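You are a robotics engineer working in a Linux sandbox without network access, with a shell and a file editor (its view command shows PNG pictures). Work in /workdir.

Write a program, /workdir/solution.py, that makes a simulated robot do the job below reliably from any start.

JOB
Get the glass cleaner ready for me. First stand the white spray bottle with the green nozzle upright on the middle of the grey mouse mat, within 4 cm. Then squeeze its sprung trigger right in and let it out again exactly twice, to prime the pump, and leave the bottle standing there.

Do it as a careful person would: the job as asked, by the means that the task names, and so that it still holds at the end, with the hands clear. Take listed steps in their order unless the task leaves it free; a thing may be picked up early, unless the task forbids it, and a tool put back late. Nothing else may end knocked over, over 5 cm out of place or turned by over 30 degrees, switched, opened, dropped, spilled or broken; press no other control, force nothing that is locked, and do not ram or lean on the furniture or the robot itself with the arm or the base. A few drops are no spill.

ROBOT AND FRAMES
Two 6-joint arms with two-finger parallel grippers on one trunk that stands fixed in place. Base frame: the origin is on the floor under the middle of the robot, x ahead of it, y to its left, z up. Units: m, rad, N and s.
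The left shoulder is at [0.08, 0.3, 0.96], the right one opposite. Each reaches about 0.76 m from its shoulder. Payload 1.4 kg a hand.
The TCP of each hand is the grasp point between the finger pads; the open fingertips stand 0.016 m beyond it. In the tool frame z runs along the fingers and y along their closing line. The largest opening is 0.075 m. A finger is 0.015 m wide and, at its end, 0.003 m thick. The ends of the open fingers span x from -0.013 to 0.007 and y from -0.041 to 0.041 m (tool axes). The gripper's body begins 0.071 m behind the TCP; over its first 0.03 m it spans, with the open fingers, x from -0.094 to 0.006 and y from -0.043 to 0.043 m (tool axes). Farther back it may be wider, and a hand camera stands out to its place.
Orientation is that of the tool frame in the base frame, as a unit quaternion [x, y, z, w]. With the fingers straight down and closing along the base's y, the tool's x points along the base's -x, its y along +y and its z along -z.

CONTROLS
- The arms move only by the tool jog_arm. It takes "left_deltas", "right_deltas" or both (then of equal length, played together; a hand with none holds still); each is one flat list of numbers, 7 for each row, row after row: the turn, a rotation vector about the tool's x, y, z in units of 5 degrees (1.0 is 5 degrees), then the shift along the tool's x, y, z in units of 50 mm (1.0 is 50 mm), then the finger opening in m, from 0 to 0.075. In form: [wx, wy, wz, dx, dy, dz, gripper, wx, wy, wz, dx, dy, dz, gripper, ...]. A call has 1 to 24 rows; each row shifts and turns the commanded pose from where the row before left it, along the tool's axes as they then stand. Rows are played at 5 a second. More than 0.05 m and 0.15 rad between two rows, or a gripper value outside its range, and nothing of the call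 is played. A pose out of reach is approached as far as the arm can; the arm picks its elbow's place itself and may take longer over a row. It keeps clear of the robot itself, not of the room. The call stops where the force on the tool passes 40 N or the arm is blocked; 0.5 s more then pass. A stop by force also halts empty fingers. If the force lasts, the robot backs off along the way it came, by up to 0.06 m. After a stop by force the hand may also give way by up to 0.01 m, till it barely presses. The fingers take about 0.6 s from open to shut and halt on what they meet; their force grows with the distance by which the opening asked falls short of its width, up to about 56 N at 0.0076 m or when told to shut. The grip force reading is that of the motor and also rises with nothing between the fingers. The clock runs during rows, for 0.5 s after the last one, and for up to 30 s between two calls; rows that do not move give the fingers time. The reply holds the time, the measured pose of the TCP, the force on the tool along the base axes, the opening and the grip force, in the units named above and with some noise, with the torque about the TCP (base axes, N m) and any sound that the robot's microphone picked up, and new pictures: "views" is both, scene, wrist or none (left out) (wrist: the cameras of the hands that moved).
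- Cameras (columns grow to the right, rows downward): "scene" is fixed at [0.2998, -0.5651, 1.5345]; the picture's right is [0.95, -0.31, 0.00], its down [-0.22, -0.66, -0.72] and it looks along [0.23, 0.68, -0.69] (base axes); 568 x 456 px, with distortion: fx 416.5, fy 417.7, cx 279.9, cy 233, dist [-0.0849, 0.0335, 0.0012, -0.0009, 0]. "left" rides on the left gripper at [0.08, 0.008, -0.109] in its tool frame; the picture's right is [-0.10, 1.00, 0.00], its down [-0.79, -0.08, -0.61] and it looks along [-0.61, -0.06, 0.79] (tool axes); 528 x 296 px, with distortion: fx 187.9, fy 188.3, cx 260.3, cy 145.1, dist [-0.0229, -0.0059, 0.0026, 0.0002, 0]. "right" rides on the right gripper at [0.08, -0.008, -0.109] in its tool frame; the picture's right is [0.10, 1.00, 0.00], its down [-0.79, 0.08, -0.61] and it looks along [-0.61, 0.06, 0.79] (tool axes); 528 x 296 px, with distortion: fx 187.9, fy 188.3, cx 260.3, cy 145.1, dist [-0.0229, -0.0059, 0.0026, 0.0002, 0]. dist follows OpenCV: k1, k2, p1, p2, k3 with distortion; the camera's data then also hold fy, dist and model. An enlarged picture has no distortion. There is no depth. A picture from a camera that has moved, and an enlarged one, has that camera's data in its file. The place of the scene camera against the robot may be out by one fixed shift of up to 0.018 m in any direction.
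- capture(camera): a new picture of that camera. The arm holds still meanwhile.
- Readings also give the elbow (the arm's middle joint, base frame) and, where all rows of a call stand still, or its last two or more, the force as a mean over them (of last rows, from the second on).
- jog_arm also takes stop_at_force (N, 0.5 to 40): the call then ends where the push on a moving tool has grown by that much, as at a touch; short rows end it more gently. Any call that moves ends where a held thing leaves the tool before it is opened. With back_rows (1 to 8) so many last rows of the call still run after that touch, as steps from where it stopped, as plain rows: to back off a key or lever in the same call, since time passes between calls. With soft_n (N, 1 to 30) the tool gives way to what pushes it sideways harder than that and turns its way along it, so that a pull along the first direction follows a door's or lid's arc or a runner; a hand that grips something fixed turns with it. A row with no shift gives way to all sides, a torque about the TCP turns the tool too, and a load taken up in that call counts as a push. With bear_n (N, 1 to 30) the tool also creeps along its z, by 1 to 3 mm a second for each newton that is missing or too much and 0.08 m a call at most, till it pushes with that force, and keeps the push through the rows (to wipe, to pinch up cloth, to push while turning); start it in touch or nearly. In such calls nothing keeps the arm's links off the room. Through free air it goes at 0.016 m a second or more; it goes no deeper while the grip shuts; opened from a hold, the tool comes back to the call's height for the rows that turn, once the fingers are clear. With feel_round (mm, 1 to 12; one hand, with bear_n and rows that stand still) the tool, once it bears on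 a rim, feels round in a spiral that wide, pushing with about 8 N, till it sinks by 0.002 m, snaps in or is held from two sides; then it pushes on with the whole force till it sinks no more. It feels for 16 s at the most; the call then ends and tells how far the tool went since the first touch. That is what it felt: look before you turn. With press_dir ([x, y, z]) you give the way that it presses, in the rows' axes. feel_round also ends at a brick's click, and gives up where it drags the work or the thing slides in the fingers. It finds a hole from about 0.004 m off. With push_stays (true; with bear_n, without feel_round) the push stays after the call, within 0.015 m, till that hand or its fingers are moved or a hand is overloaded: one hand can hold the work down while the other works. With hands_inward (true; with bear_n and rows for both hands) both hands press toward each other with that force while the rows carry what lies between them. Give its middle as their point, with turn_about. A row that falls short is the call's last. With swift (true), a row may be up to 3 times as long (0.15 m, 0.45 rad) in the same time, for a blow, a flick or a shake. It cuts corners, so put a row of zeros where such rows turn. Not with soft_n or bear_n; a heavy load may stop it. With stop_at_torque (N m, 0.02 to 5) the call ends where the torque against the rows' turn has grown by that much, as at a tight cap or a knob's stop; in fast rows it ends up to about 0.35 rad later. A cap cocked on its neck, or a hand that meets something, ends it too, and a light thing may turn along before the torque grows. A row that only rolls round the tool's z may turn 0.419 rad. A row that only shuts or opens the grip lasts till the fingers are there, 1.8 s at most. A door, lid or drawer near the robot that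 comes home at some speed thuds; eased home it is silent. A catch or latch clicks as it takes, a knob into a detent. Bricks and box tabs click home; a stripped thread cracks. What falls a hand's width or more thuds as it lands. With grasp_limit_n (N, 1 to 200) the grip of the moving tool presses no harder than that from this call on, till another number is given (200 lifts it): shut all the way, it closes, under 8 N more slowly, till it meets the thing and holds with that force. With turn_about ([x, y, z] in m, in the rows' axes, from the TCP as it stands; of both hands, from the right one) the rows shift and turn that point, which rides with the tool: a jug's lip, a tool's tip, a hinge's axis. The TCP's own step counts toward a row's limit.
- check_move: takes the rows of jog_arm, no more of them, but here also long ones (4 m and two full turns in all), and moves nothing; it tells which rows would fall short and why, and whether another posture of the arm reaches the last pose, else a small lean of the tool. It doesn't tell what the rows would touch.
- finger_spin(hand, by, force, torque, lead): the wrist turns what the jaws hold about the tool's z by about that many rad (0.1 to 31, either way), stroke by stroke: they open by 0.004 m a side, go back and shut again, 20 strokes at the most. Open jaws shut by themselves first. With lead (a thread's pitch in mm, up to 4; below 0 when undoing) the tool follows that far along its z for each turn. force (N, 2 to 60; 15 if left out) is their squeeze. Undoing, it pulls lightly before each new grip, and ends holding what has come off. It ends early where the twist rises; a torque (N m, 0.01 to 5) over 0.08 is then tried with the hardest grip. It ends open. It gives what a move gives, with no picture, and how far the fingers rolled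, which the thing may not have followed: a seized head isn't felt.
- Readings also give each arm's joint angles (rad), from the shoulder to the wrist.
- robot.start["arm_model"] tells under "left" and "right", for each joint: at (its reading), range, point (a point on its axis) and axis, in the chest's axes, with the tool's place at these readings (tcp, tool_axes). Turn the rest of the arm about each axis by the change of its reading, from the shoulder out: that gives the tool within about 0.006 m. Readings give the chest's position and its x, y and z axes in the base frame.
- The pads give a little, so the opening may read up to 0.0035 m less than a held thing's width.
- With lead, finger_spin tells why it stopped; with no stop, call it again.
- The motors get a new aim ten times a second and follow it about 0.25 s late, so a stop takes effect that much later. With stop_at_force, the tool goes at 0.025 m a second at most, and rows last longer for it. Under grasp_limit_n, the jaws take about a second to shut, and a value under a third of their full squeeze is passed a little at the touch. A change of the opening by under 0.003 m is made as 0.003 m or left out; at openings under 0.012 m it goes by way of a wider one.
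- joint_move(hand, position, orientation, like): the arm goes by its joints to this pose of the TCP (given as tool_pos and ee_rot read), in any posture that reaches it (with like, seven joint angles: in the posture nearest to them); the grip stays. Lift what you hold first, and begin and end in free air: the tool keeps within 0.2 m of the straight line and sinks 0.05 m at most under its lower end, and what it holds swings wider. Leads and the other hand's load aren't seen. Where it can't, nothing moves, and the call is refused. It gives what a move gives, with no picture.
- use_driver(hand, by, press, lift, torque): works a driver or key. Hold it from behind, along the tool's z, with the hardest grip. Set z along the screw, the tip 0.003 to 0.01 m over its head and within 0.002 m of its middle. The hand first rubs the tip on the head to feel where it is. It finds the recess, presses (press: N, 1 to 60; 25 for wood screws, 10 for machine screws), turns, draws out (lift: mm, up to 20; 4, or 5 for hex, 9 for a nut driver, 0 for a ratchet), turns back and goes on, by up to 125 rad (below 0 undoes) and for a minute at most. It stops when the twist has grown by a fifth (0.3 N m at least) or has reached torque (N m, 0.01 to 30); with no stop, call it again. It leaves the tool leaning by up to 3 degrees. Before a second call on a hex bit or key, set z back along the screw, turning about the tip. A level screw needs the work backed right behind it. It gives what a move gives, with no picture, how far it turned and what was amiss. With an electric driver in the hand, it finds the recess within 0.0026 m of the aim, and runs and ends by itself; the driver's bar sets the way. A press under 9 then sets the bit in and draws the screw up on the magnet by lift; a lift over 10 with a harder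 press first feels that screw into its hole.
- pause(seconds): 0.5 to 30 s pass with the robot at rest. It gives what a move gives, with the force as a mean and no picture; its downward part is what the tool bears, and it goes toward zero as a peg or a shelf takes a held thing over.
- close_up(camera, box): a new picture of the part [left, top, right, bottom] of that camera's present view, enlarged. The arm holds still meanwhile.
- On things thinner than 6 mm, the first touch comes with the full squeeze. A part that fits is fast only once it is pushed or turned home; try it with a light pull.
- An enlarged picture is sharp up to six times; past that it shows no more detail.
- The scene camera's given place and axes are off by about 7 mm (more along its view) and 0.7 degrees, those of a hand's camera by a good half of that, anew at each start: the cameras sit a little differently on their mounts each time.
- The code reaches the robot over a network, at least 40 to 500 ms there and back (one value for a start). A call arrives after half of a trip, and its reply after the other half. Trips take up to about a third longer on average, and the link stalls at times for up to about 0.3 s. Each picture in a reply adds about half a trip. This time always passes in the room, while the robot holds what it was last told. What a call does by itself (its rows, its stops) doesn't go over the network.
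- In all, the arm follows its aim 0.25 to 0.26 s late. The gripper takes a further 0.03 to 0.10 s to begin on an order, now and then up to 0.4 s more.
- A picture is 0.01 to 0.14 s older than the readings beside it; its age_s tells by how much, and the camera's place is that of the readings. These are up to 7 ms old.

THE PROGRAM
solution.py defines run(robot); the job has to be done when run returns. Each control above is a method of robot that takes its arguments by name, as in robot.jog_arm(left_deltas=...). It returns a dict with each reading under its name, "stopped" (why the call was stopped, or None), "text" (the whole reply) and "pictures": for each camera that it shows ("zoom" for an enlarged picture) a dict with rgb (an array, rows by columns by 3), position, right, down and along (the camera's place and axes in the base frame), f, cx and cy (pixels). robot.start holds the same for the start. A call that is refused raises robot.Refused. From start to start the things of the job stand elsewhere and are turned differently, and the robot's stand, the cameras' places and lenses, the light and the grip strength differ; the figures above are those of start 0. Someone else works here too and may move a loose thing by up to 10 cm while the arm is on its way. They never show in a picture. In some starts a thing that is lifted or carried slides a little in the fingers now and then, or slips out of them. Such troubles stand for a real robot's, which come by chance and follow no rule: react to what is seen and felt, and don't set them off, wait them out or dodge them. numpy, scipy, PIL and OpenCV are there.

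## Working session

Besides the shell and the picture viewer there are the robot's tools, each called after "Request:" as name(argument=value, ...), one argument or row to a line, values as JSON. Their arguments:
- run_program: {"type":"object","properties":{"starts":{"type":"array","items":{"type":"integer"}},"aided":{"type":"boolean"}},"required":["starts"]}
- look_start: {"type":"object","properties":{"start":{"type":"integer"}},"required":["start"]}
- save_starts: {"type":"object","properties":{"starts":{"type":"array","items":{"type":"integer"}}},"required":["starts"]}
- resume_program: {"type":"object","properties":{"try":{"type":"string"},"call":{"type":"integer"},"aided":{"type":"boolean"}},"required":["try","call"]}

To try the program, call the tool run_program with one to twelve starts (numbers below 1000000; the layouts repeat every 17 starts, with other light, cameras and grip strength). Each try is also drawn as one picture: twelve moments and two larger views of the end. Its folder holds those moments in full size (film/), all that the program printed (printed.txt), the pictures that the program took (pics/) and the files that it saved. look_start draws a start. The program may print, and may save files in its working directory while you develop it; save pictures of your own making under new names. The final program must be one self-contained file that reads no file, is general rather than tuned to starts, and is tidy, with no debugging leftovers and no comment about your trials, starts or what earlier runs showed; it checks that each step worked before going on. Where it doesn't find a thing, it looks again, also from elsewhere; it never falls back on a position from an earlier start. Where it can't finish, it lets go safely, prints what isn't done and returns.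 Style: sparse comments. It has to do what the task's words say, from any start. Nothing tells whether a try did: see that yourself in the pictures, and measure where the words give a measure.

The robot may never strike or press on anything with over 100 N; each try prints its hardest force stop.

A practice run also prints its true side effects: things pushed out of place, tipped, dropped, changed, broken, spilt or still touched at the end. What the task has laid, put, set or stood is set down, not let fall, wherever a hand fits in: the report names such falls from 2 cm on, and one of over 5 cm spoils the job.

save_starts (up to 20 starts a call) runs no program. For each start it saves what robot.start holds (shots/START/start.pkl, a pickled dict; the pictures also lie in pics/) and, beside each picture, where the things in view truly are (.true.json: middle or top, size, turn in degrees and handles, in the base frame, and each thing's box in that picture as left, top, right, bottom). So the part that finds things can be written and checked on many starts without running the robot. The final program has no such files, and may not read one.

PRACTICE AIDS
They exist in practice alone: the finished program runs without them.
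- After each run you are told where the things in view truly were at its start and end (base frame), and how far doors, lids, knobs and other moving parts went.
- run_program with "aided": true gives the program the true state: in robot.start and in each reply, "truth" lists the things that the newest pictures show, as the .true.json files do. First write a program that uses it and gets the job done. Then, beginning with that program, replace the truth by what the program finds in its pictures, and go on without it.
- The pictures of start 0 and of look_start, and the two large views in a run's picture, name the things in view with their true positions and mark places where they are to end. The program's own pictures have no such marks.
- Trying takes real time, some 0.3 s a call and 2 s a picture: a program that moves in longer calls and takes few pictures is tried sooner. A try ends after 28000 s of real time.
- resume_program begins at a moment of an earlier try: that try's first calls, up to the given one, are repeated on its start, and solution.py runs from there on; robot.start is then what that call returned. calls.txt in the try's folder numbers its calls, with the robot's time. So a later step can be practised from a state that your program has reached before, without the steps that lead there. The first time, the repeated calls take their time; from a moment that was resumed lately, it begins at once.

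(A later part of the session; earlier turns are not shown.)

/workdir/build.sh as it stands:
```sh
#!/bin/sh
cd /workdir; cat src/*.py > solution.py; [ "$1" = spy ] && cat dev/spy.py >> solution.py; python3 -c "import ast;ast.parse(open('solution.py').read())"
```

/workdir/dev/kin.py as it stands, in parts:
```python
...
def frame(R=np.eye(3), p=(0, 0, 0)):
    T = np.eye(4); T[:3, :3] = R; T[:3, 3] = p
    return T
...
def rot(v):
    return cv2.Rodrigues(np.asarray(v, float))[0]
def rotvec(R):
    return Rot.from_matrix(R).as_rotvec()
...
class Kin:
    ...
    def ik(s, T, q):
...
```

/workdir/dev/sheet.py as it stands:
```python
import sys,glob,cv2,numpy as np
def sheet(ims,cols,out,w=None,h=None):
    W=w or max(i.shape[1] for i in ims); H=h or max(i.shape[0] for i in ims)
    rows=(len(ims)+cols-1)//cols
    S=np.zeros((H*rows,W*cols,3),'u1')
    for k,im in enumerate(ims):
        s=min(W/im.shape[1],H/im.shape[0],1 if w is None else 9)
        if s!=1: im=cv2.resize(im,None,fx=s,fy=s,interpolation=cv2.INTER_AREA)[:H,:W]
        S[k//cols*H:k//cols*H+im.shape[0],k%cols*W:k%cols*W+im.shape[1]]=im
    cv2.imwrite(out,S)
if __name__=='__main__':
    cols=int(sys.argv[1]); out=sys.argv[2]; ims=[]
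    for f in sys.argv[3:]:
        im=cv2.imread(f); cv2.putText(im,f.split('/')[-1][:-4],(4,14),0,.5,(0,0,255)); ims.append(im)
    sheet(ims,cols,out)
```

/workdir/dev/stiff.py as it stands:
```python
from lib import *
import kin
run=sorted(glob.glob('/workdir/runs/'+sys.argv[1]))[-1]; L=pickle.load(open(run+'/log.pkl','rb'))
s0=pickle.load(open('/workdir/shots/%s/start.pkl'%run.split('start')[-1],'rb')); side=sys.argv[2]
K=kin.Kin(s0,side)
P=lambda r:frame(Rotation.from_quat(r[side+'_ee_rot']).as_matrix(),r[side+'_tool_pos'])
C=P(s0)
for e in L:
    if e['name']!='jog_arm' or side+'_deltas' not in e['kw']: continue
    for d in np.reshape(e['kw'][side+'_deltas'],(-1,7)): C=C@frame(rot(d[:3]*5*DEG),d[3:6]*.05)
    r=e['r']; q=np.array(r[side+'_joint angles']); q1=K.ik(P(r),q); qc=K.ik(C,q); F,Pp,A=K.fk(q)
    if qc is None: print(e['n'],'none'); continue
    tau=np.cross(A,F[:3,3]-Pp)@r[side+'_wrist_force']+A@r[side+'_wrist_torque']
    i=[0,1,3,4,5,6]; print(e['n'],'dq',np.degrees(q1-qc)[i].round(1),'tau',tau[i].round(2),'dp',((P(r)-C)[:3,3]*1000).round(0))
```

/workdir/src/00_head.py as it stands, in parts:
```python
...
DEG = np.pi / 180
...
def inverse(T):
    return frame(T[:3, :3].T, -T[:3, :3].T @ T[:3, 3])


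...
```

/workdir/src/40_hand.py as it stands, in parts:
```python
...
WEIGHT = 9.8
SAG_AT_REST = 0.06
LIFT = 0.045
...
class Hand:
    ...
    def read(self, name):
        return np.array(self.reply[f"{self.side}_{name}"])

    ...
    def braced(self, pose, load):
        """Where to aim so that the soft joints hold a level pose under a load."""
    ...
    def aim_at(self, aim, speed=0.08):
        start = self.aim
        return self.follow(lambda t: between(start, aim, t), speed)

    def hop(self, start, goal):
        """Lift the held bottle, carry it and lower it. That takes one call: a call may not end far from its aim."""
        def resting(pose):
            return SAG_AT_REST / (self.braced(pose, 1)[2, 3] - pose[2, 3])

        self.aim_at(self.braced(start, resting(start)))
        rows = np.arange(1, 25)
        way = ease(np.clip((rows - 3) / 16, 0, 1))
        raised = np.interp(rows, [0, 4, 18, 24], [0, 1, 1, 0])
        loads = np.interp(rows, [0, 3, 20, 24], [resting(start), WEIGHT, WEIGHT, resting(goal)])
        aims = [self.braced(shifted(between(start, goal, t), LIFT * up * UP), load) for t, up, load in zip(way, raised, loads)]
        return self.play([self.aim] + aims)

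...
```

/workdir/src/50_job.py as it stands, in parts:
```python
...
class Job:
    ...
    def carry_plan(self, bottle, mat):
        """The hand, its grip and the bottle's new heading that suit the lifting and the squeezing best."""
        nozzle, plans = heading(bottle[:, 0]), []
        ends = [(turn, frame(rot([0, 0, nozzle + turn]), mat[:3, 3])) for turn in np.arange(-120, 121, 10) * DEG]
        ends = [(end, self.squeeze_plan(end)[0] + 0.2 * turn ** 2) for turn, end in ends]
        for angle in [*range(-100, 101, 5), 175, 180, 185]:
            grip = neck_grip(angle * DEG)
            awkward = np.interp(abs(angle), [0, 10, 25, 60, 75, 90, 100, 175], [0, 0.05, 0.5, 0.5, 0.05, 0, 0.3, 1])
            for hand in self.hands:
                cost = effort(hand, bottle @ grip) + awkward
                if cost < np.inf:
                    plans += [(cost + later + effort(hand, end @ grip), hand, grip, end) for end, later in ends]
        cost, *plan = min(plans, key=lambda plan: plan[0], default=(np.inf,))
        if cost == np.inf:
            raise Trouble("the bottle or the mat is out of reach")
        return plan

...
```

```bash
cd /workdir/dev && python3 stiff.py '015*' right | sed -n 5,10p; python3 - <<'E'
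import pickle,numpy as np
np.set_printoptions(precision=1,suppress=True,linewidth=150)
L=pickle.load(open('/workdir/runs/015_start1/log.pkl','rb'))
for e in L:
    if e.get('n')==17: print((np.reshape(e['kw']['right_deltas'],(-1,7))[:,:6]*[5,5,5,50,50,50])[[0,1,2,3,10,18,19,20,21,22,23]]); print(e['r']['text'][:200])
E
```

```text
12 dq [-0.3 -0.8  0.4 -0.2 -0.3  0.5] tau [ 0.3  -0.79  0.34 -0.19 -0.41  0.1 ] dp [-1. -2.  6.]
14 dq [-0.2 -0.7  0.3  0.1 -0.4  0.1] tau [-0.28 -0.98  0.2  -0.17 -0.2   0.02] dp [-1. -2.  5.]
16 dq [-0.2  1.1  2.   6.9 -0.4  0. ] tau [ 0.11  1.66  2.63  0.76 -0.57  0.08] dp [ -3.  -2. -52.]
17 dq [-0.2  1.1  0.9  8.7  0.2  0.1] tau [-0.03 -0.12  0.71  0.2   0.28 -0.09] dp [  1.  -3. -52.]
19 dq [-0.2  1.1  0.8  8.7  0.2 -0. ] tau [ 0.3   0.05 -0.18  0.11 -0.19 -0.09] dp [  2.  -2. -51.]
20 dq [-0.2  0.9  1.1  8.7  0.3  0. ] tau [ 0.35 -0.01 -0.38 -0.   -0.24 -0.03] dp [  1.  -3. -52.]
[[ -0.   -2.5  -1.6 -28.1  -3.7   6.1]
 [ -0.   -2.5  -1.6 -28.2  -3.9   6.5]
 [ -0.   -2.5  -1.6 -28.2  -4.1   6.8]
 [  0.3  -0.2   0.1 -12.    1.1   4.4]
 [  2.2  -0.1   1.6  -2.2  27.8   3.5]
 [  0.2   0.1   0.1   8.    2.5  -2.8]
 [ -0.    0.   -0.    7.4  -0.8  -2.3]
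 [ -0.1   2.1  -1.2  21.5  -2.1  -6.1]
 [ -0.1   2.1  -1.2  21.5  -1.9  -5.9]
 [ -0.1   2.1  -1.2  21.5  -1.8  -5.7]
 [ -0.1   2.1  -1.2  21.5  -1.7  -5.4]]
clock: 32.9
left_tool_pos: [0.3715, 0.5181, 1.0389]
left_ee_rot: [-0.211, 0.677, 0.215, 0.671]
left_wrist_force: [0.4, 0.3, 0.4]
left_wrist_torque: [0.0, 0.0, -0.01]
left_grip_width: 0.0749
left_finge
```

```bash
cd /workdir/dev && cat > stiff2.py <<'E'
from lib import *
import kin
side='right'; s0=pickle.load(open('/workdir/shots/1/start.pkl','rb')); K=kin.Kin(s0,side)
P=lambda r:frame(Rotation.from_quat(r[side+'_ee_rot']).as_matrix(),r[side+'_tool_pos'])
def go(L,C,show):
    for e in L:
        if e['name']!='jog_arm' or side+'_deltas' not in e['kw']: continue
        for d in np.reshape(e['kw'][side+'_deltas'],(-1,7)): C=C@frame(rot(d[:3]*5*DEG),d[3:6]*.05)
        r=e['r']; q=np.array(r[side+'_joint angles']); q1=K.ik(P(r),q); qc=K.ik(C,q)
        D=inverse(C)@P(r)
        if show and np.linalg.norm(D[:3,3])>.05: print(e['n'],'BLOCK' if r['stopped'] else 'ok','dq',np.degrees(q1-qc)[[0,1,3,4,5,6]].round(1),'|dp| %.0f |dr| %.1f'%(1000*np.linalg.norm(D[:3,3]),np.degrees(np.linalg.norm(rotvec(D[:3,:3])))))
        if r['stopped']: C=P(r)
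    return C
ld=lambda n:pickle.load(open(glob.glob(f'/workdir/runs/{n}*')[0]+'/log.pkl','rb'))
C0=go([e for e in ld('011') if e.get('n',99)<=18],P(s0),0)
for n in ('012','013','016'): print(n); go(ld(n),C0,1)
for n in ('010','011','015'): print(n); go(ld(n),P(s0),1)
E
python3 stiff2.py
```

```text
012
7 ok dq [-0.3  2.2  2.5  6.1 -0.4 -0.6] |dp| 55 |dr| 10.2
8 ok dq [-0.2  2.7  2.5  6.2 -0.6  0.3] |dp| 61 |dr| 11.6
9 ok dq [-0.2  2.9  2.7  6.6 -0.8  0.2] |dp| 67 |dr| 12.5
10 ok dq [-0.2  3.2  2.5  7.3 -1.1  0.2] |dp| 70 |dr| 13.2
11 ok dq [-0.2  3.4  2.8  7.2 -1.1  0.3] |dp| 73 |dr| 13.7
12 ok dq [-0.2  3.5  2.5  7.4 -1.4  0.3] |dp| 74 |dr| 13.8
13 ok dq [-0.2  3.8  2.5  7.3 -1.5  0.4] |dp| 77 |dr| 14.1
013
3 ok dq [-0.2  2.7  3.2  6.6 -0.7  0.1] |dp| 67 |dr| 12.6
4 ok dq [-0.2  4.5  2.8  6.5 -0.8 -0.1] |dp| 83 |dr| 13.7
5 ok dq [-0.2  4.7  2.6  6.2 -0.8  0. ] |dp| 83 |dr| 13.5
6 ok dq [-0.2  4.4  3.2  5.6 -0.8  0.2] |dp| 83 |dr| 13.4
7 ok dq [-0.3  4.6  2.   6.9 -1.4  0.2] |dp| 82 |dr| 13.7
8 ok dq [-0.3  4.6  1.8  8.2 -1.4  0.4] |dp| 87 |dr| 14.9
9 BLOCK dq [-0.3  6.8  3.  14.6 -1.9  0.4] |dp| 140 |dr| 24.7
016
1 ok dq [-0.2  1.1  2.6  5.6  0.  -0.1] |dp| 52 |dr| 9.2
3 ok dq [-0.1  1.4  2.8  6.8 -0.1 -0.2] |dp| 62 |dr| 10.9
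5 ok dq [-0.2  1.8  3.   8.  -0.  -0.3] |dp| 72 |dr| 12.7
7 ok dq [-0.2  1.9  2.6  8.2 -0.1 -0.2] |dp| 71 |dr| 12.7
9 ok dq [-0.   1.6  1.2  6.7 -0.2  0. ] |dp| 52 |dr| 9.6
11 ok dq [-0.   1.7  1.4  6.1 -0.5  0. ] |dp| 52 |dr| 9.2
17 ok dq [ 0.   2.6  3.   8.3 -0.8  0.3] |dp| 81 |dr| 14.0
19 BLOCK dq [-0.1  3.4  3.2 11.7 -1.   0.4] |dp| 105 |dr| 18.6
21 BLOCK dq [ 0.1  4.1  3.6 10.9 -0.3  0.1] |dp| 111 |dr| 18.6
23 BLOCK dq [-0.   4.   3.7 10.8 -0.7  0.2] |dp| 111 |dr| 18.7
010
22 ok dq [-0.1  2.9  1.7  3.1  0.3 -1.1] |dp| 55 |dr| 7.2
24 ok dq [-0.1  3.5  2.3  4.3  0.4 -1.1] |dp| 70 |dr| 9.5
27 ok dq [-0.9  1.   2.3  7.5  1.1 -0.6] |dp| 59 |dr| 11.3
30 ok dq [-0.9  0.6  2.   6.9  1.3 -1. ] |dp| 50 |dr| 10.3
011
23 BLOCK dq [-0.2  4.2  2.4  6.6 -0.3 -0.7] |dp| 87 |dr| 12.8
27 ok dq [ 0.   3.1  1.3  6.3  0.6 -1.2] |dp| 67 |dr| 10.3
30 BLOCK dq [-0.2  2.9  3.5 13.3 -0.5  0.5] |dp| 109 |dr| 19.5
015
16 ok dq [-0.2  1.1  2.   6.9 -0.4  0. ] |dp| 53 |dr| 9.9
17 BLOCK dq [-0.2  1.1  0.9  8.7  0.2  0.1] |dp| 52 |dr| 10.6
```

```bash
cd /workdir && python3 - <<'E'
s=open('src/40_hand.py').read()
a,b=s.index("        def resting(pose):"),s.index("        aims = [self.braced")
s=s[:a]+'''        self.aim_at(self.braced(start, PART_WEIGHT))
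        rows = np.arange(1, 25)
        pace = np.interp(rows, [3, 7, 16, 20], [0, 1, 1, 0])
        way = np.cumsum(pace) / pace.sum()
        raised = np.interp(rows, [0, 4, 18, 23], [0, 1, 1, 0])
        loads = np.interp(rows, [0, 3, 19, 24], [PART_WEIGHT, WEIGHT, WEIGHT, PART_WEIGHT])
'''+s[b:]
s=s.replace("SAG_AT_REST = 0.06","PART_WEIGHT = 3.0")
s=s.replace("a call may not end far from its aim.","the robot gives up a call that ends with a joint sagging so far.")
open('src/40_hand.py','w').write(s)
s=open('src/50_job.py').read()
s=s.replace("np.arange(-120, 121, 10)","np.arange(-80, 81, 10)")
open('src/50_job.py','w').write(s)
E
./build.sh spy
```

```text
(no output)
```

Request:
run_program(
  starts=[0,6,9,14,11,3],
  aided=true,
)

```text
start 0: the program ran to its end; ended at 40 s after 20 calls; force stops 0; side effects: glass spray is still touched; picture: runs/017_start0/film.png
truly, at the start (base frame, m): spray bottle middle [0.736, 0.059, 0.935], turned 117.0 degrees; mouse mat middle [0.511, 0.288, 0.802], turned -109.0 degrees; spray bottle trigger middle [0.753, 0.026, 1.025], turned to -0.0 degrees (shut 0.0, open 20.0); yellow order book cover middle [0.651, 0.251, 0.63], turned to -0.0 degrees (shut 0.0, open 185.0); mobile phone middle [0.75, 0.258, 0.805], turned -115.0 degrees; yellow order book middle [0.647, 0.25, 0.625], turned -6.0 degrees; dial middle [0.78, 0.49, 0.848], turned to 0.0 degrees (shut 0.0, open 355.0); timer middle [0.78, 0.49, 0.817], turned -100.0 degrees
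truly, at the end (base frame, m): spray bottle middle [0.736, 0.059, 0.935], turned 117.0 degrees; mouse mat middle [0.511, 0.288, 0.802], turned -109.0 degrees; spray bottle trigger middle [0.753, 0.026, 1.025], turned to -0.0 degrees (shut 0.0, open 20.0); plastic folder middle [0.892, -0.053, 0.851], turned 0.0 degrees; red hardback notebook middle [0.89, -0.078, 0.864], turned 0.0 degrees; maroon notebook middle [0.894, -0.061, 0.849], turned 0.0 degrees; red hardback notebook cover middle [0.893, -0.084, 0.865], turned to -0.0 degrees (shut 0.0, open 185.0); maroon notebook cover middle [0.898, -0.067, 0.85], turned to 0.0 degrees (shut 0.0, open 180.0); tablet cover middle [0.991, 0.105, 0.943], turned to -0.0 degrees (shut 0.0, open 180.0); lilac notebook middle [0.891, -0.099, 0.85], turned -1.0 degrees; tablet middle [0.995, 0.104, 0.941], turned -115.0 degrees; mobile phone middle [0.75, 0.258, 0.805], turned -115.0 degrees; lilac notebook cover middle [0.898, -0.109, 0.848], turned to 0.0 degrees (shut 0.0, open 180.0); white notebook middle [0.893, -0.133, 0.843], turned 0.0 degrees; tablet stand middle [0.978, 0.116, 0.885], turned -115.0 degrees; white notebook cover middle [0.899, -0.143, 0.844], turned to 0.0 degrees (shut 0.0, open 180.0)
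truly, parts that move: spray bottle trigger turns from 0 (shut) to 20 (open) degrees: -0 at the start, -0 to -0 on the way, -0 at the end; yellow order book cover turns from 0 (shut) to 185 (open) degrees: -0 at the start, -0 to -0 on the way, -0 at the end; dial turns from 0 (shut) to 355 (open) degrees: 0 at the start, 0 to 0 on the way, 0 at the end; red hardback notebook cover turns from 0 (shut) to 185 (open) degrees: -0 at the start, -0 to -0 on the way, -0 at the end; lilac notebook cover turns from 0 (shut) to 180 (open) degrees: 0 at the start, 0 to 0 on the way, 0 at the end; white notebook cover turns from 0 (shut) to 180 (open) degrees: 0 at the start, 0 to 0 on the way, 0 at the end; tablet cover turns from 0 (shut) to 180 (open) degrees: -0 at the start, -0 to -0 on the way, -0 at the end; maroon notebook cover turns from 0 (shut) to 180 (open) degrees: 0 at the start, 0 to 0 on the way, 0 at the end
39, in reach
    raise Trouble("the hand does not get into place")
<run_path>.Trouble: the hand does not get into place

start 6: the program ran to its end; ended at 107 s after 57 calls; force stops 0; side effects: none; picture: runs/017_start6/film.png
truly, at the start (base frame, m): spray bottle middle [0.752, -0.185, 0.935], turned -86.0 degrees; mouse mat middle [0.444, -0.043, 0.802], turned 92.0 degrees; spray bottle trigger middle [0.75, -0.148, 1.025], turned to -0.0 degrees (shut 0.0, open 20.0); dial middle [0.73, 0.24, 0.848], turned to 0.0 degrees (shut 0.0, open 355.0); keyboard middle [0.6, 0.565, 0.813], turned -88.0 degrees; timer middle [0.73, 0.24, 0.817], turned -100.0 degrees; mobile phone middle [0.7, 0.008, 0.805], turned -115.0 degrees; top drawer middle [0.701, -0.406, 0.595], slid to 0.0 (shut 0.0, open 0.3); yellow order book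 cover middle [0.601, 0.001, 0.63], turned to -0.0 degrees (shut 0.0, open 185.0); yellow order book middle [0.597, 0.0, 0.625], turned -6.0 degrees; red hardback notebook middle [0.84, -0.328, 0.864], turned 0.0 degrees; plastic folder middle [0.842, -0.303, 0.851], turned 0.0 degrees; lilac notebook middle [0.841, -0.349, 0.85], turned -1.0 degrees; maroon notebook middle [0.844, -0.311, 0.849], turned 0.0 degrees; red hardback notebook cover middle [0.843, -0.334, 0.865], turned to -0.0 degrees (shut 0.0, open 185.0)
truly, at the end (base frame, m): spray bottle middle [0.438, -0.05, 0.938], turned -74.0 degrees; mouse mat middle [0.444, -0.043, 0.802], turned 92.0 degrees; spray bottle trigger middle [0.428, -0.015, 1.029], turned to -0.0 degrees (shut 0.0, open 20.0); keyboard middle [0.6, 0.565, 0.813], turned -88.0 degrees; mug middle [0.735, 0.62, 0.847], turned 110.0 degrees; computer mouse middle [0.38, 0.9, 0.819], turned -90.0 degrees
truly, parts that move: spray bottle trigger turns from 0 (shut) to 20 (open) degrees: -0 at the start, -0 to 20 on the way, -0 at the end; dial turns from 0 (shut) to 355 (open) degrees: 0 at the start, 0 to 0 on the way, 0 at the end; top drawer slides from 0 (shut) to 300 (open) mm: 0 at the start, 0 to 0 on the way, 0 at the end; yellow order book cover turns from 0 (shut) to 185 (open) degrees: -0 at the start, -0 to -0 on the way, -0 at the end; red hardback notebook cover turns from 0 (shut) to 185 (open) degrees: -0 at the start, -0 to -0 on the way, -0 at the end; lilac notebook cover turns from 0 (shut) to 180 (open) degrees: 0 at the start, 0 to 0 on the way, 0 at the end; white notebook cover turns from 0 (shut) to 180 (open) degrees: 0 at the start, 0 to 0 on the way, 0 at the end; tablet cover turns from 0 (shut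) to 180 (open) degrees: -0 at the start, -0 to -0 on the way, -0 at the end

start 9: the program ran to its end; ended at 104 s after 53 calls; force stops 0; side effects: none; picture: runs/017_start9/film.png
truly, at the start (base frame, m): spray bottle middle [0.654, -0.14, 0.935], turned 75.0 degrees; mouse mat middle [0.54, 0.141, 0.802], turned -88.0 degrees; spray bottle trigger middle [0.645, -0.176, 1.025], turned to -0.0 degrees (shut 0.0, open 20.0); dial middle [0.78, 0.29, 0.848], turned to 0.0 degrees (shut 0.0, open 355.0); timer middle [0.78, 0.29, 0.817], turned -100.0 degrees; keyboard middle [0.65, 0.615, 0.813], turned -88.0 degrees; mobile phone middle [0.75, 0.058, 0.805], turned -115.0 degrees; yellow order book cover middle [0.651, 0.051, 0.63], turned to -0.0 degrees (shut 0.0, open 185.0); yellow order book middle [0.647, 0.05, 0.625], turned -6.0 degrees
truly, at the end (base frame, m): spray bottle middle [0.544, 0.129, 0.938], turned 124.0 degrees; mouse mat middle [0.54, 0.141, 0.802], turned -88.0 degrees; spray bottle trigger middle [0.564, 0.098, 1.029], turned to -0.0 degrees (shut 0.0, open 20.0); keyboard middle [0.65, 0.615, 0.813], turned -88.0 degrees
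truly, parts that move: spray bottle trigger turns from 0 (shut) to 20 (open) degrees: -0 at the start, -0 to 20 on the way, -0 at the end; dial turns from 0 (shut) to 355 (open) degrees: 0 at the start, 0 to 0 on the way, 0 at the end; yellow order book cover turns from 0 (shut) to 185 (open) degrees: -0 at the start, -0 to -0 on the way, -0 at the end; red hardback notebook cover turns from 0 (shut) to 185 (open) degrees: -0 at the start, -0 to -0 on the way, -0 at the end; maroon notebook cover turns from 0 (shut) to 180 (open) degrees: 0 at the start, 0 to 0 on the way, 0 at the end; lilac notebook cover turns from 0 (shut) to 180 (open) degrees: 0 at the start, 0 to 0 on the way, 0 at the end; white notebook cover turns from 0 (shut) to 180 (open) degrees: 0 at the start, 0 to 0 on the way, 0 at the end; tablet cover turns from 0 (shut) to 180 (open) degrees: -0 at the start, -0 to -0 on the way, -0 at the end

start 14: the program ran to its end; ended at 41 s after 21 calls; force stops 0; side effects: none; picture: runs/017_start14/film.png
truly, at the start (base frame, m): spray bottle middle [0.752, -0.033, 0.935], turned -131.0 degrees; mouse mat middle [0.519, 0.232, 0.802], turned 79.0 degrees; spray bottle trigger middle [0.776, -0.005, 1.025], turned to -0.0 degrees (shut 0.0, open 20.0); mobile phone middle [0.75, 0.158, 0.805], turned -115.0 degrees; yellow order book cover middle [0.651, 0.151, 0.63], turned to -0.0 degrees (shut 0.0, open 185.0); yellow order book middle [0.647, 0.15, 0.625], turned -6.0 degrees; dial middle [0.78, 0.39, 0.848], turned to 0.0 degrees (shut 0.0, open 355.0); timer middle [0.78, 0.39, 0.817], turned -100.0 degrees
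truly, at the end (base frame, m): spray bottle middle [0.752, -0.033, 0.935], turned -131.0 degrees; mouse mat middle [0.519, 0.232, 0.802], turned 79.0 degrees; spray bottle trigger middle [0.776, -0.005, 1.025], turned to -0.0 degrees (shut 0.0, open 20.0); plastic folder middle [0.892, -0.153, 0.851], turned 0.0 degrees; maroon notebook middle [0.894, -0.161, 0.849], turned 0.0 degrees; red hardback notebook middle [0.89, -0.178, 0.864], turned 0.0 degrees; red hardback notebook cover middle [0.893, -0.184, 0.865], turned to -0.0 degrees (shut 0.0, open 185.0); maroon notebook cover middle [0.898, -0.167, 0.85], turned to 0.0 degrees (shut 0.0, open 180.0); tablet cover middle [0.991, 0.005, 0.943], turned to -0.0 degrees (shut 0.0, open 180.0); tablet middle [0.995, 0.004, 0.941], turned -115.0 degrees; lilac notebook middle [0.891, -0.199, 0.85], turned -1.0 degrees; mobile phone middle [0.75, 0.158, 0.805], turned -115.0 degrees; lilac notebook cover middle [0.898, -0.209, 0.848], turned to 0.0 degrees (shut 0.0, open 180.0); tablet stand middle [0.978, 0.016, 0.885], turned -115.0 degrees; white notebook middle [0.893, -0.233, 0.843], turned 0.0 degrees; white notebook cover middle [0.899, -0.243, 0.844], turned to 0.0 degrees (shut 0.0, open 180.0)
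truly, parts that move: spray bottle trigger turns from 0 (shut) to 20 (open) degrees: -0 at the start, -0 to -0 on the way, -0 at the end; yellow order book cover turns from 0 (shut) to 185 (open) degrees: -0 at the start, -0 to -0 on the way, -0 at the end; dial turns from 0 (shut) to 355 (open) degrees: 0 at the start, 0 to 0 on the way, 0 at the end; red hardback notebook cover turns from 0 (shut) to 185 (open) degrees: -0 at the start, -0 to -0 on the way, -0 at the end; maroon notebook cover turns from 0 (shut) to 180 (open) degrees: 0 at the start, 0 to 0 on the way, 0 at the end; lilac notebook cover turns from 0 (shut) to 180 (open) degrees: 0 at the start, 0 to 0 on the way, 0 at the end; white notebook cover turns from 0 (shut) to 180 (open) degrees: 0 at the start, 0 to 0 on the way, 0 at the end; tablet cover turns from 0 (shut) to 180 (open) degrees: -0 at the start, -0 to -0 on the way, -0 at the end
39, in reach
    raise Trouble("the hand does not get into place")
<run_path>.Trouble: the hand does not get into place

start 11: the program ran to its end; ended at 50 s after 31 calls; force stops 0; side effects: glass spray trigger is still touched; picture: runs/017_start11/film.png
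truly, at the start (base frame, m): spray bottle middle [0.729, -0.046, 0.935], turned 89.0 degrees; mouse mat middle [0.58, 0.17, 0.802], turned -90.0 degrees; spray bottle trigger middle [0.728, -0.082, 1.025], turned to -0.0 degrees (shut 0.0, open 20.0); yellow order book cover middle [0.701, 0.151, 0.63], turned to -0.0 degrees (shut 0.0, open 185.0); yellow order book middle [0.697, 0.15, 0.625], turned -6.0 degrees; mobile phone middle [0.8, 0.158, 0.805], turned -115.0 degrees; dial middle [0.83, 0.39, 0.848], turned to 0.0 degrees (shut 0.0, open 355.0); timer middle [0.83, 0.39, 0.817], turned -100.0 degrees
truly, at the end (base frame, m): spray bottle middle [0.578, 0.154, 0.938], turned 118.0 degrees; mouse mat middle [0.58, 0.17, 0.802], turned -90.0 degrees; spray bottle trigger middle [0.595, 0.121, 1.029], turned to -0.0 degrees (shut 0.0, open 20.0); mobile phone middle [0.8, 0.158, 0.805], turned -115.0 degrees; dial middle [0.83, 0.39, 0.848], turned to 0.0 degrees (shut 0.0, open 355.0); computer power button middle [0.915, 0.302, 0.918], slid to -0.0 (shut 0.0, open 0.002); timer middle [0.83, 0.39, 0.817], turned -100.0 degrees; yellow order book cover middle [0.701, 0.151, 0.63], turned to -0.0 degrees (shut 0.0, open 185.0); yellow order book middle [0.697, 0.15, 0.625], turned -6.0 degrees; keyboard middle [0.7, 0.715, 0.813], turned -88.0 degrees
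truly, parts that move: spray bottle trigger turns from 0 (shut) to 20 (open) degrees: -0 at the start, -0 to -0 on the way, -0 at the end; yellow order book cover turns from 0 (shut) to 185 (open) degrees: -0 at the start, -0 to -0 on the way, -0 at the end; dial turns from 0 (shut) to 355 (open) degrees: 0 at the start, 0 to 0 on the way, 0 at the end; red hardback notebook cover turns from 0 (shut) to 185 (open) degrees: -0 at the start, -0 to -0 on the way, -0 at the end; lilac notebook cover turns from 0 (shut) to 180 (open) degrees: 0 at the start, 0 to 0 on the way, 0 at the end; maroon notebook cover turns from 0 (shut) to 180 (open) degrees: 0 at the start, 0 to 0 on the way, 0 at the end; white notebook cover turns from 0 (shut) to 180 (open) degrees: 0 at the start, 0 to 0 on the way, 0 at the end; tablet cover turns from 0 (shut) to 180 (open) degrees: -0 at the start, -0 to -0 on the way, -0 at the end
Trouble(f"the {self.side} camera does not see the bottle")
<run_path>.Trouble: the right camera does not see the bottle

start 3: the program ran to its end; ended at 41 s after 23 calls; force stops 0; side effects: none; picture: runs/017_start3/film.png
truly, at the start (base frame, m): spray bottle middle [0.692, -0.116, 0.935], turned -150.0 degrees; mouse mat middle [0.498, 0.096, 0.802], turned 105.0 degrees; spray bottle trigger middle [0.724, -0.097, 1.025], turned to -0.0 degrees (shut 0.0, open 20.0); dial middle [0.78, 0.34, 0.848], turned to 0.0 degrees (shut 0.0, open 355.0); timer middle [0.78, 0.34, 0.817], turned -100.0 degrees; mobile phone middle [0.75, 0.108, 0.805], turned -115.0 degrees; yellow order book cover middle [0.651, 0.101, 0.63], turned to -0.0 degrees (shut 0.0, open 185.0); yellow order book middle [0.647, 0.1, 0.625], turned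 -6.0 degrees
truly, at the end (base frame, m): spray bottle middle [0.692, -0.116, 0.935], turned -150.0 degrees; mouse mat middle [0.498, 0.096, 0.802], turned 105.0 degrees; spray bottle trigger middle [0.724, -0.097, 1.025], turned to -0.0 degrees (shut 0.0, open 20.0); plastic folder middle [0.892, -0.203, 0.851], turned 0.0 degrees; red hardback notebook middle [0.89, -0.228, 0.864], turned 0.0 degrees; maroon notebook middle [0.894, -0.211, 0.849], turned 0.0 degrees; phone side button middle [0.772, 0.053, 0.805], slid to -0.0 (shut 0.0, open 0.001); red hardback notebook cover middle [0.893, -0.234, 0.865], turned to -0.0 degrees (shut 0.0, open 185.0); maroon notebook cover middle [0.898, -0.217, 0.85], turned to 0.0 degrees (shut 0.0, open 180.0); lilac notebook middle [0.891, -0.249, 0.85], turned -1.0 degrees; lilac notebook cover middle [0.898, -0.259, 0.848], turned to 0.0 degrees (shut 0.0, open 180.0); white notebook middle [0.893, -0.283, 0.843], turned 0.0 degrees; mobile phone middle [0.75, 0.108, 0.805], turned -115.0 degrees; white notebook cover middle [0.899, -0.293, 0.844], turned to 0.0 degrees (shut 0.0, open 180.0); tablet cover middle [0.991, -0.045, 0.943], turned to -0.0 degrees (shut 0.0, open 180.0); tablet middle [0.995, -0.046, 0.941], turned -115.0 degrees
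truly, parts that move: spray bottle trigger turns from 0 (shut) to 20 (open) degrees: -0 at the start, -0 to -0 on the way, -0 at the end; dial turns from 0 (shut) to 355 (open) degrees: 0 at the start, 0 to 0 on the way, 0 at the end; yellow order book cover turns from 0 (shut) to 185 (open) degrees: -0 at the start, -0 to -0 on the way, -0 at the end; red hardback notebook cover turns from 0 (shut) to 185 (open) degrees: -0 at the start, -0 to -0 on the way, -0 at the end; maroon notebook cover turns from 0 (shut) to 180 (open) degrees: 0 at the start, 0 to 0 on the way, 0 at the end; lilac notebook cover turns from 0 (shut) to 180 (open) degrees: 0 at the start, 0 to 0 on the way, 0 at the end; white notebook cover turns from 0 (shut) to 180 (open) degrees: 0 at the start, 0 to 0 on the way, 0 at the end; tablet cover turns from 0 (shut) to 180 (open) degrees: -0 at the start, -0 to -0 on the way, -0 at the end
39, in reach
    raise Trouble("the hand does not get into place")
<run_path>.Trouble: the hand does not get into place
```

```bash
cd /workdir && ls && ls src dev runs | head -100 && wc -l src/*.py && cat build.sh
```

```text
build.sh
dev
pics
runs
shots
solution.py
src
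start0
dev:
arm0.py
e1.py
e2.py
fing.py
finger.json
fitfing.py
fitmodel.py
fits.pkl
kin.py
lib.py
params.json
reach.py
rect.py
sheet.py
spy.py
stiff.py
stiff2.py
t0.py
t_mat.py
t_near.py
t_teal.py
t_top.py
tracks.py
x1.py
x2.py
x3.py

runs:
002_start1
002_start3
003_start1
003_start13
004_start1
005_start0
005_start10
005_start11
005_start14
005_start15
005_start16
005_start3
005_start4
005_start5
005_start6
005_start8
005_start9
008_start1
009_start1
010_start1
011_start1
012_start1
013_start1
014_start1
015_start1
016_start1
017_start0
017_start11
017_start14
017_start3
017_start6
017_start9

src:
00_head.py
10_view.py
20_bottle.py
25_mat.py
30_fingers.py
40_hand.py
50_job.py
   65 src/00_head.py
   89 src/10_view.py
  205 src/20_bottle.py
   53 src/25_mat.py
   44 src/30_fingers.py
  210 src/40_hand.py
  128 src/50_job.py
  794 total
#!/bin/sh
cd /workdir; cat src/*.py > solution.py; [ "$1" = spy ] && cat dev/spy.py >> solution.py; python3 -c "import ast;ast.parse(open('solution.py').read())"
```

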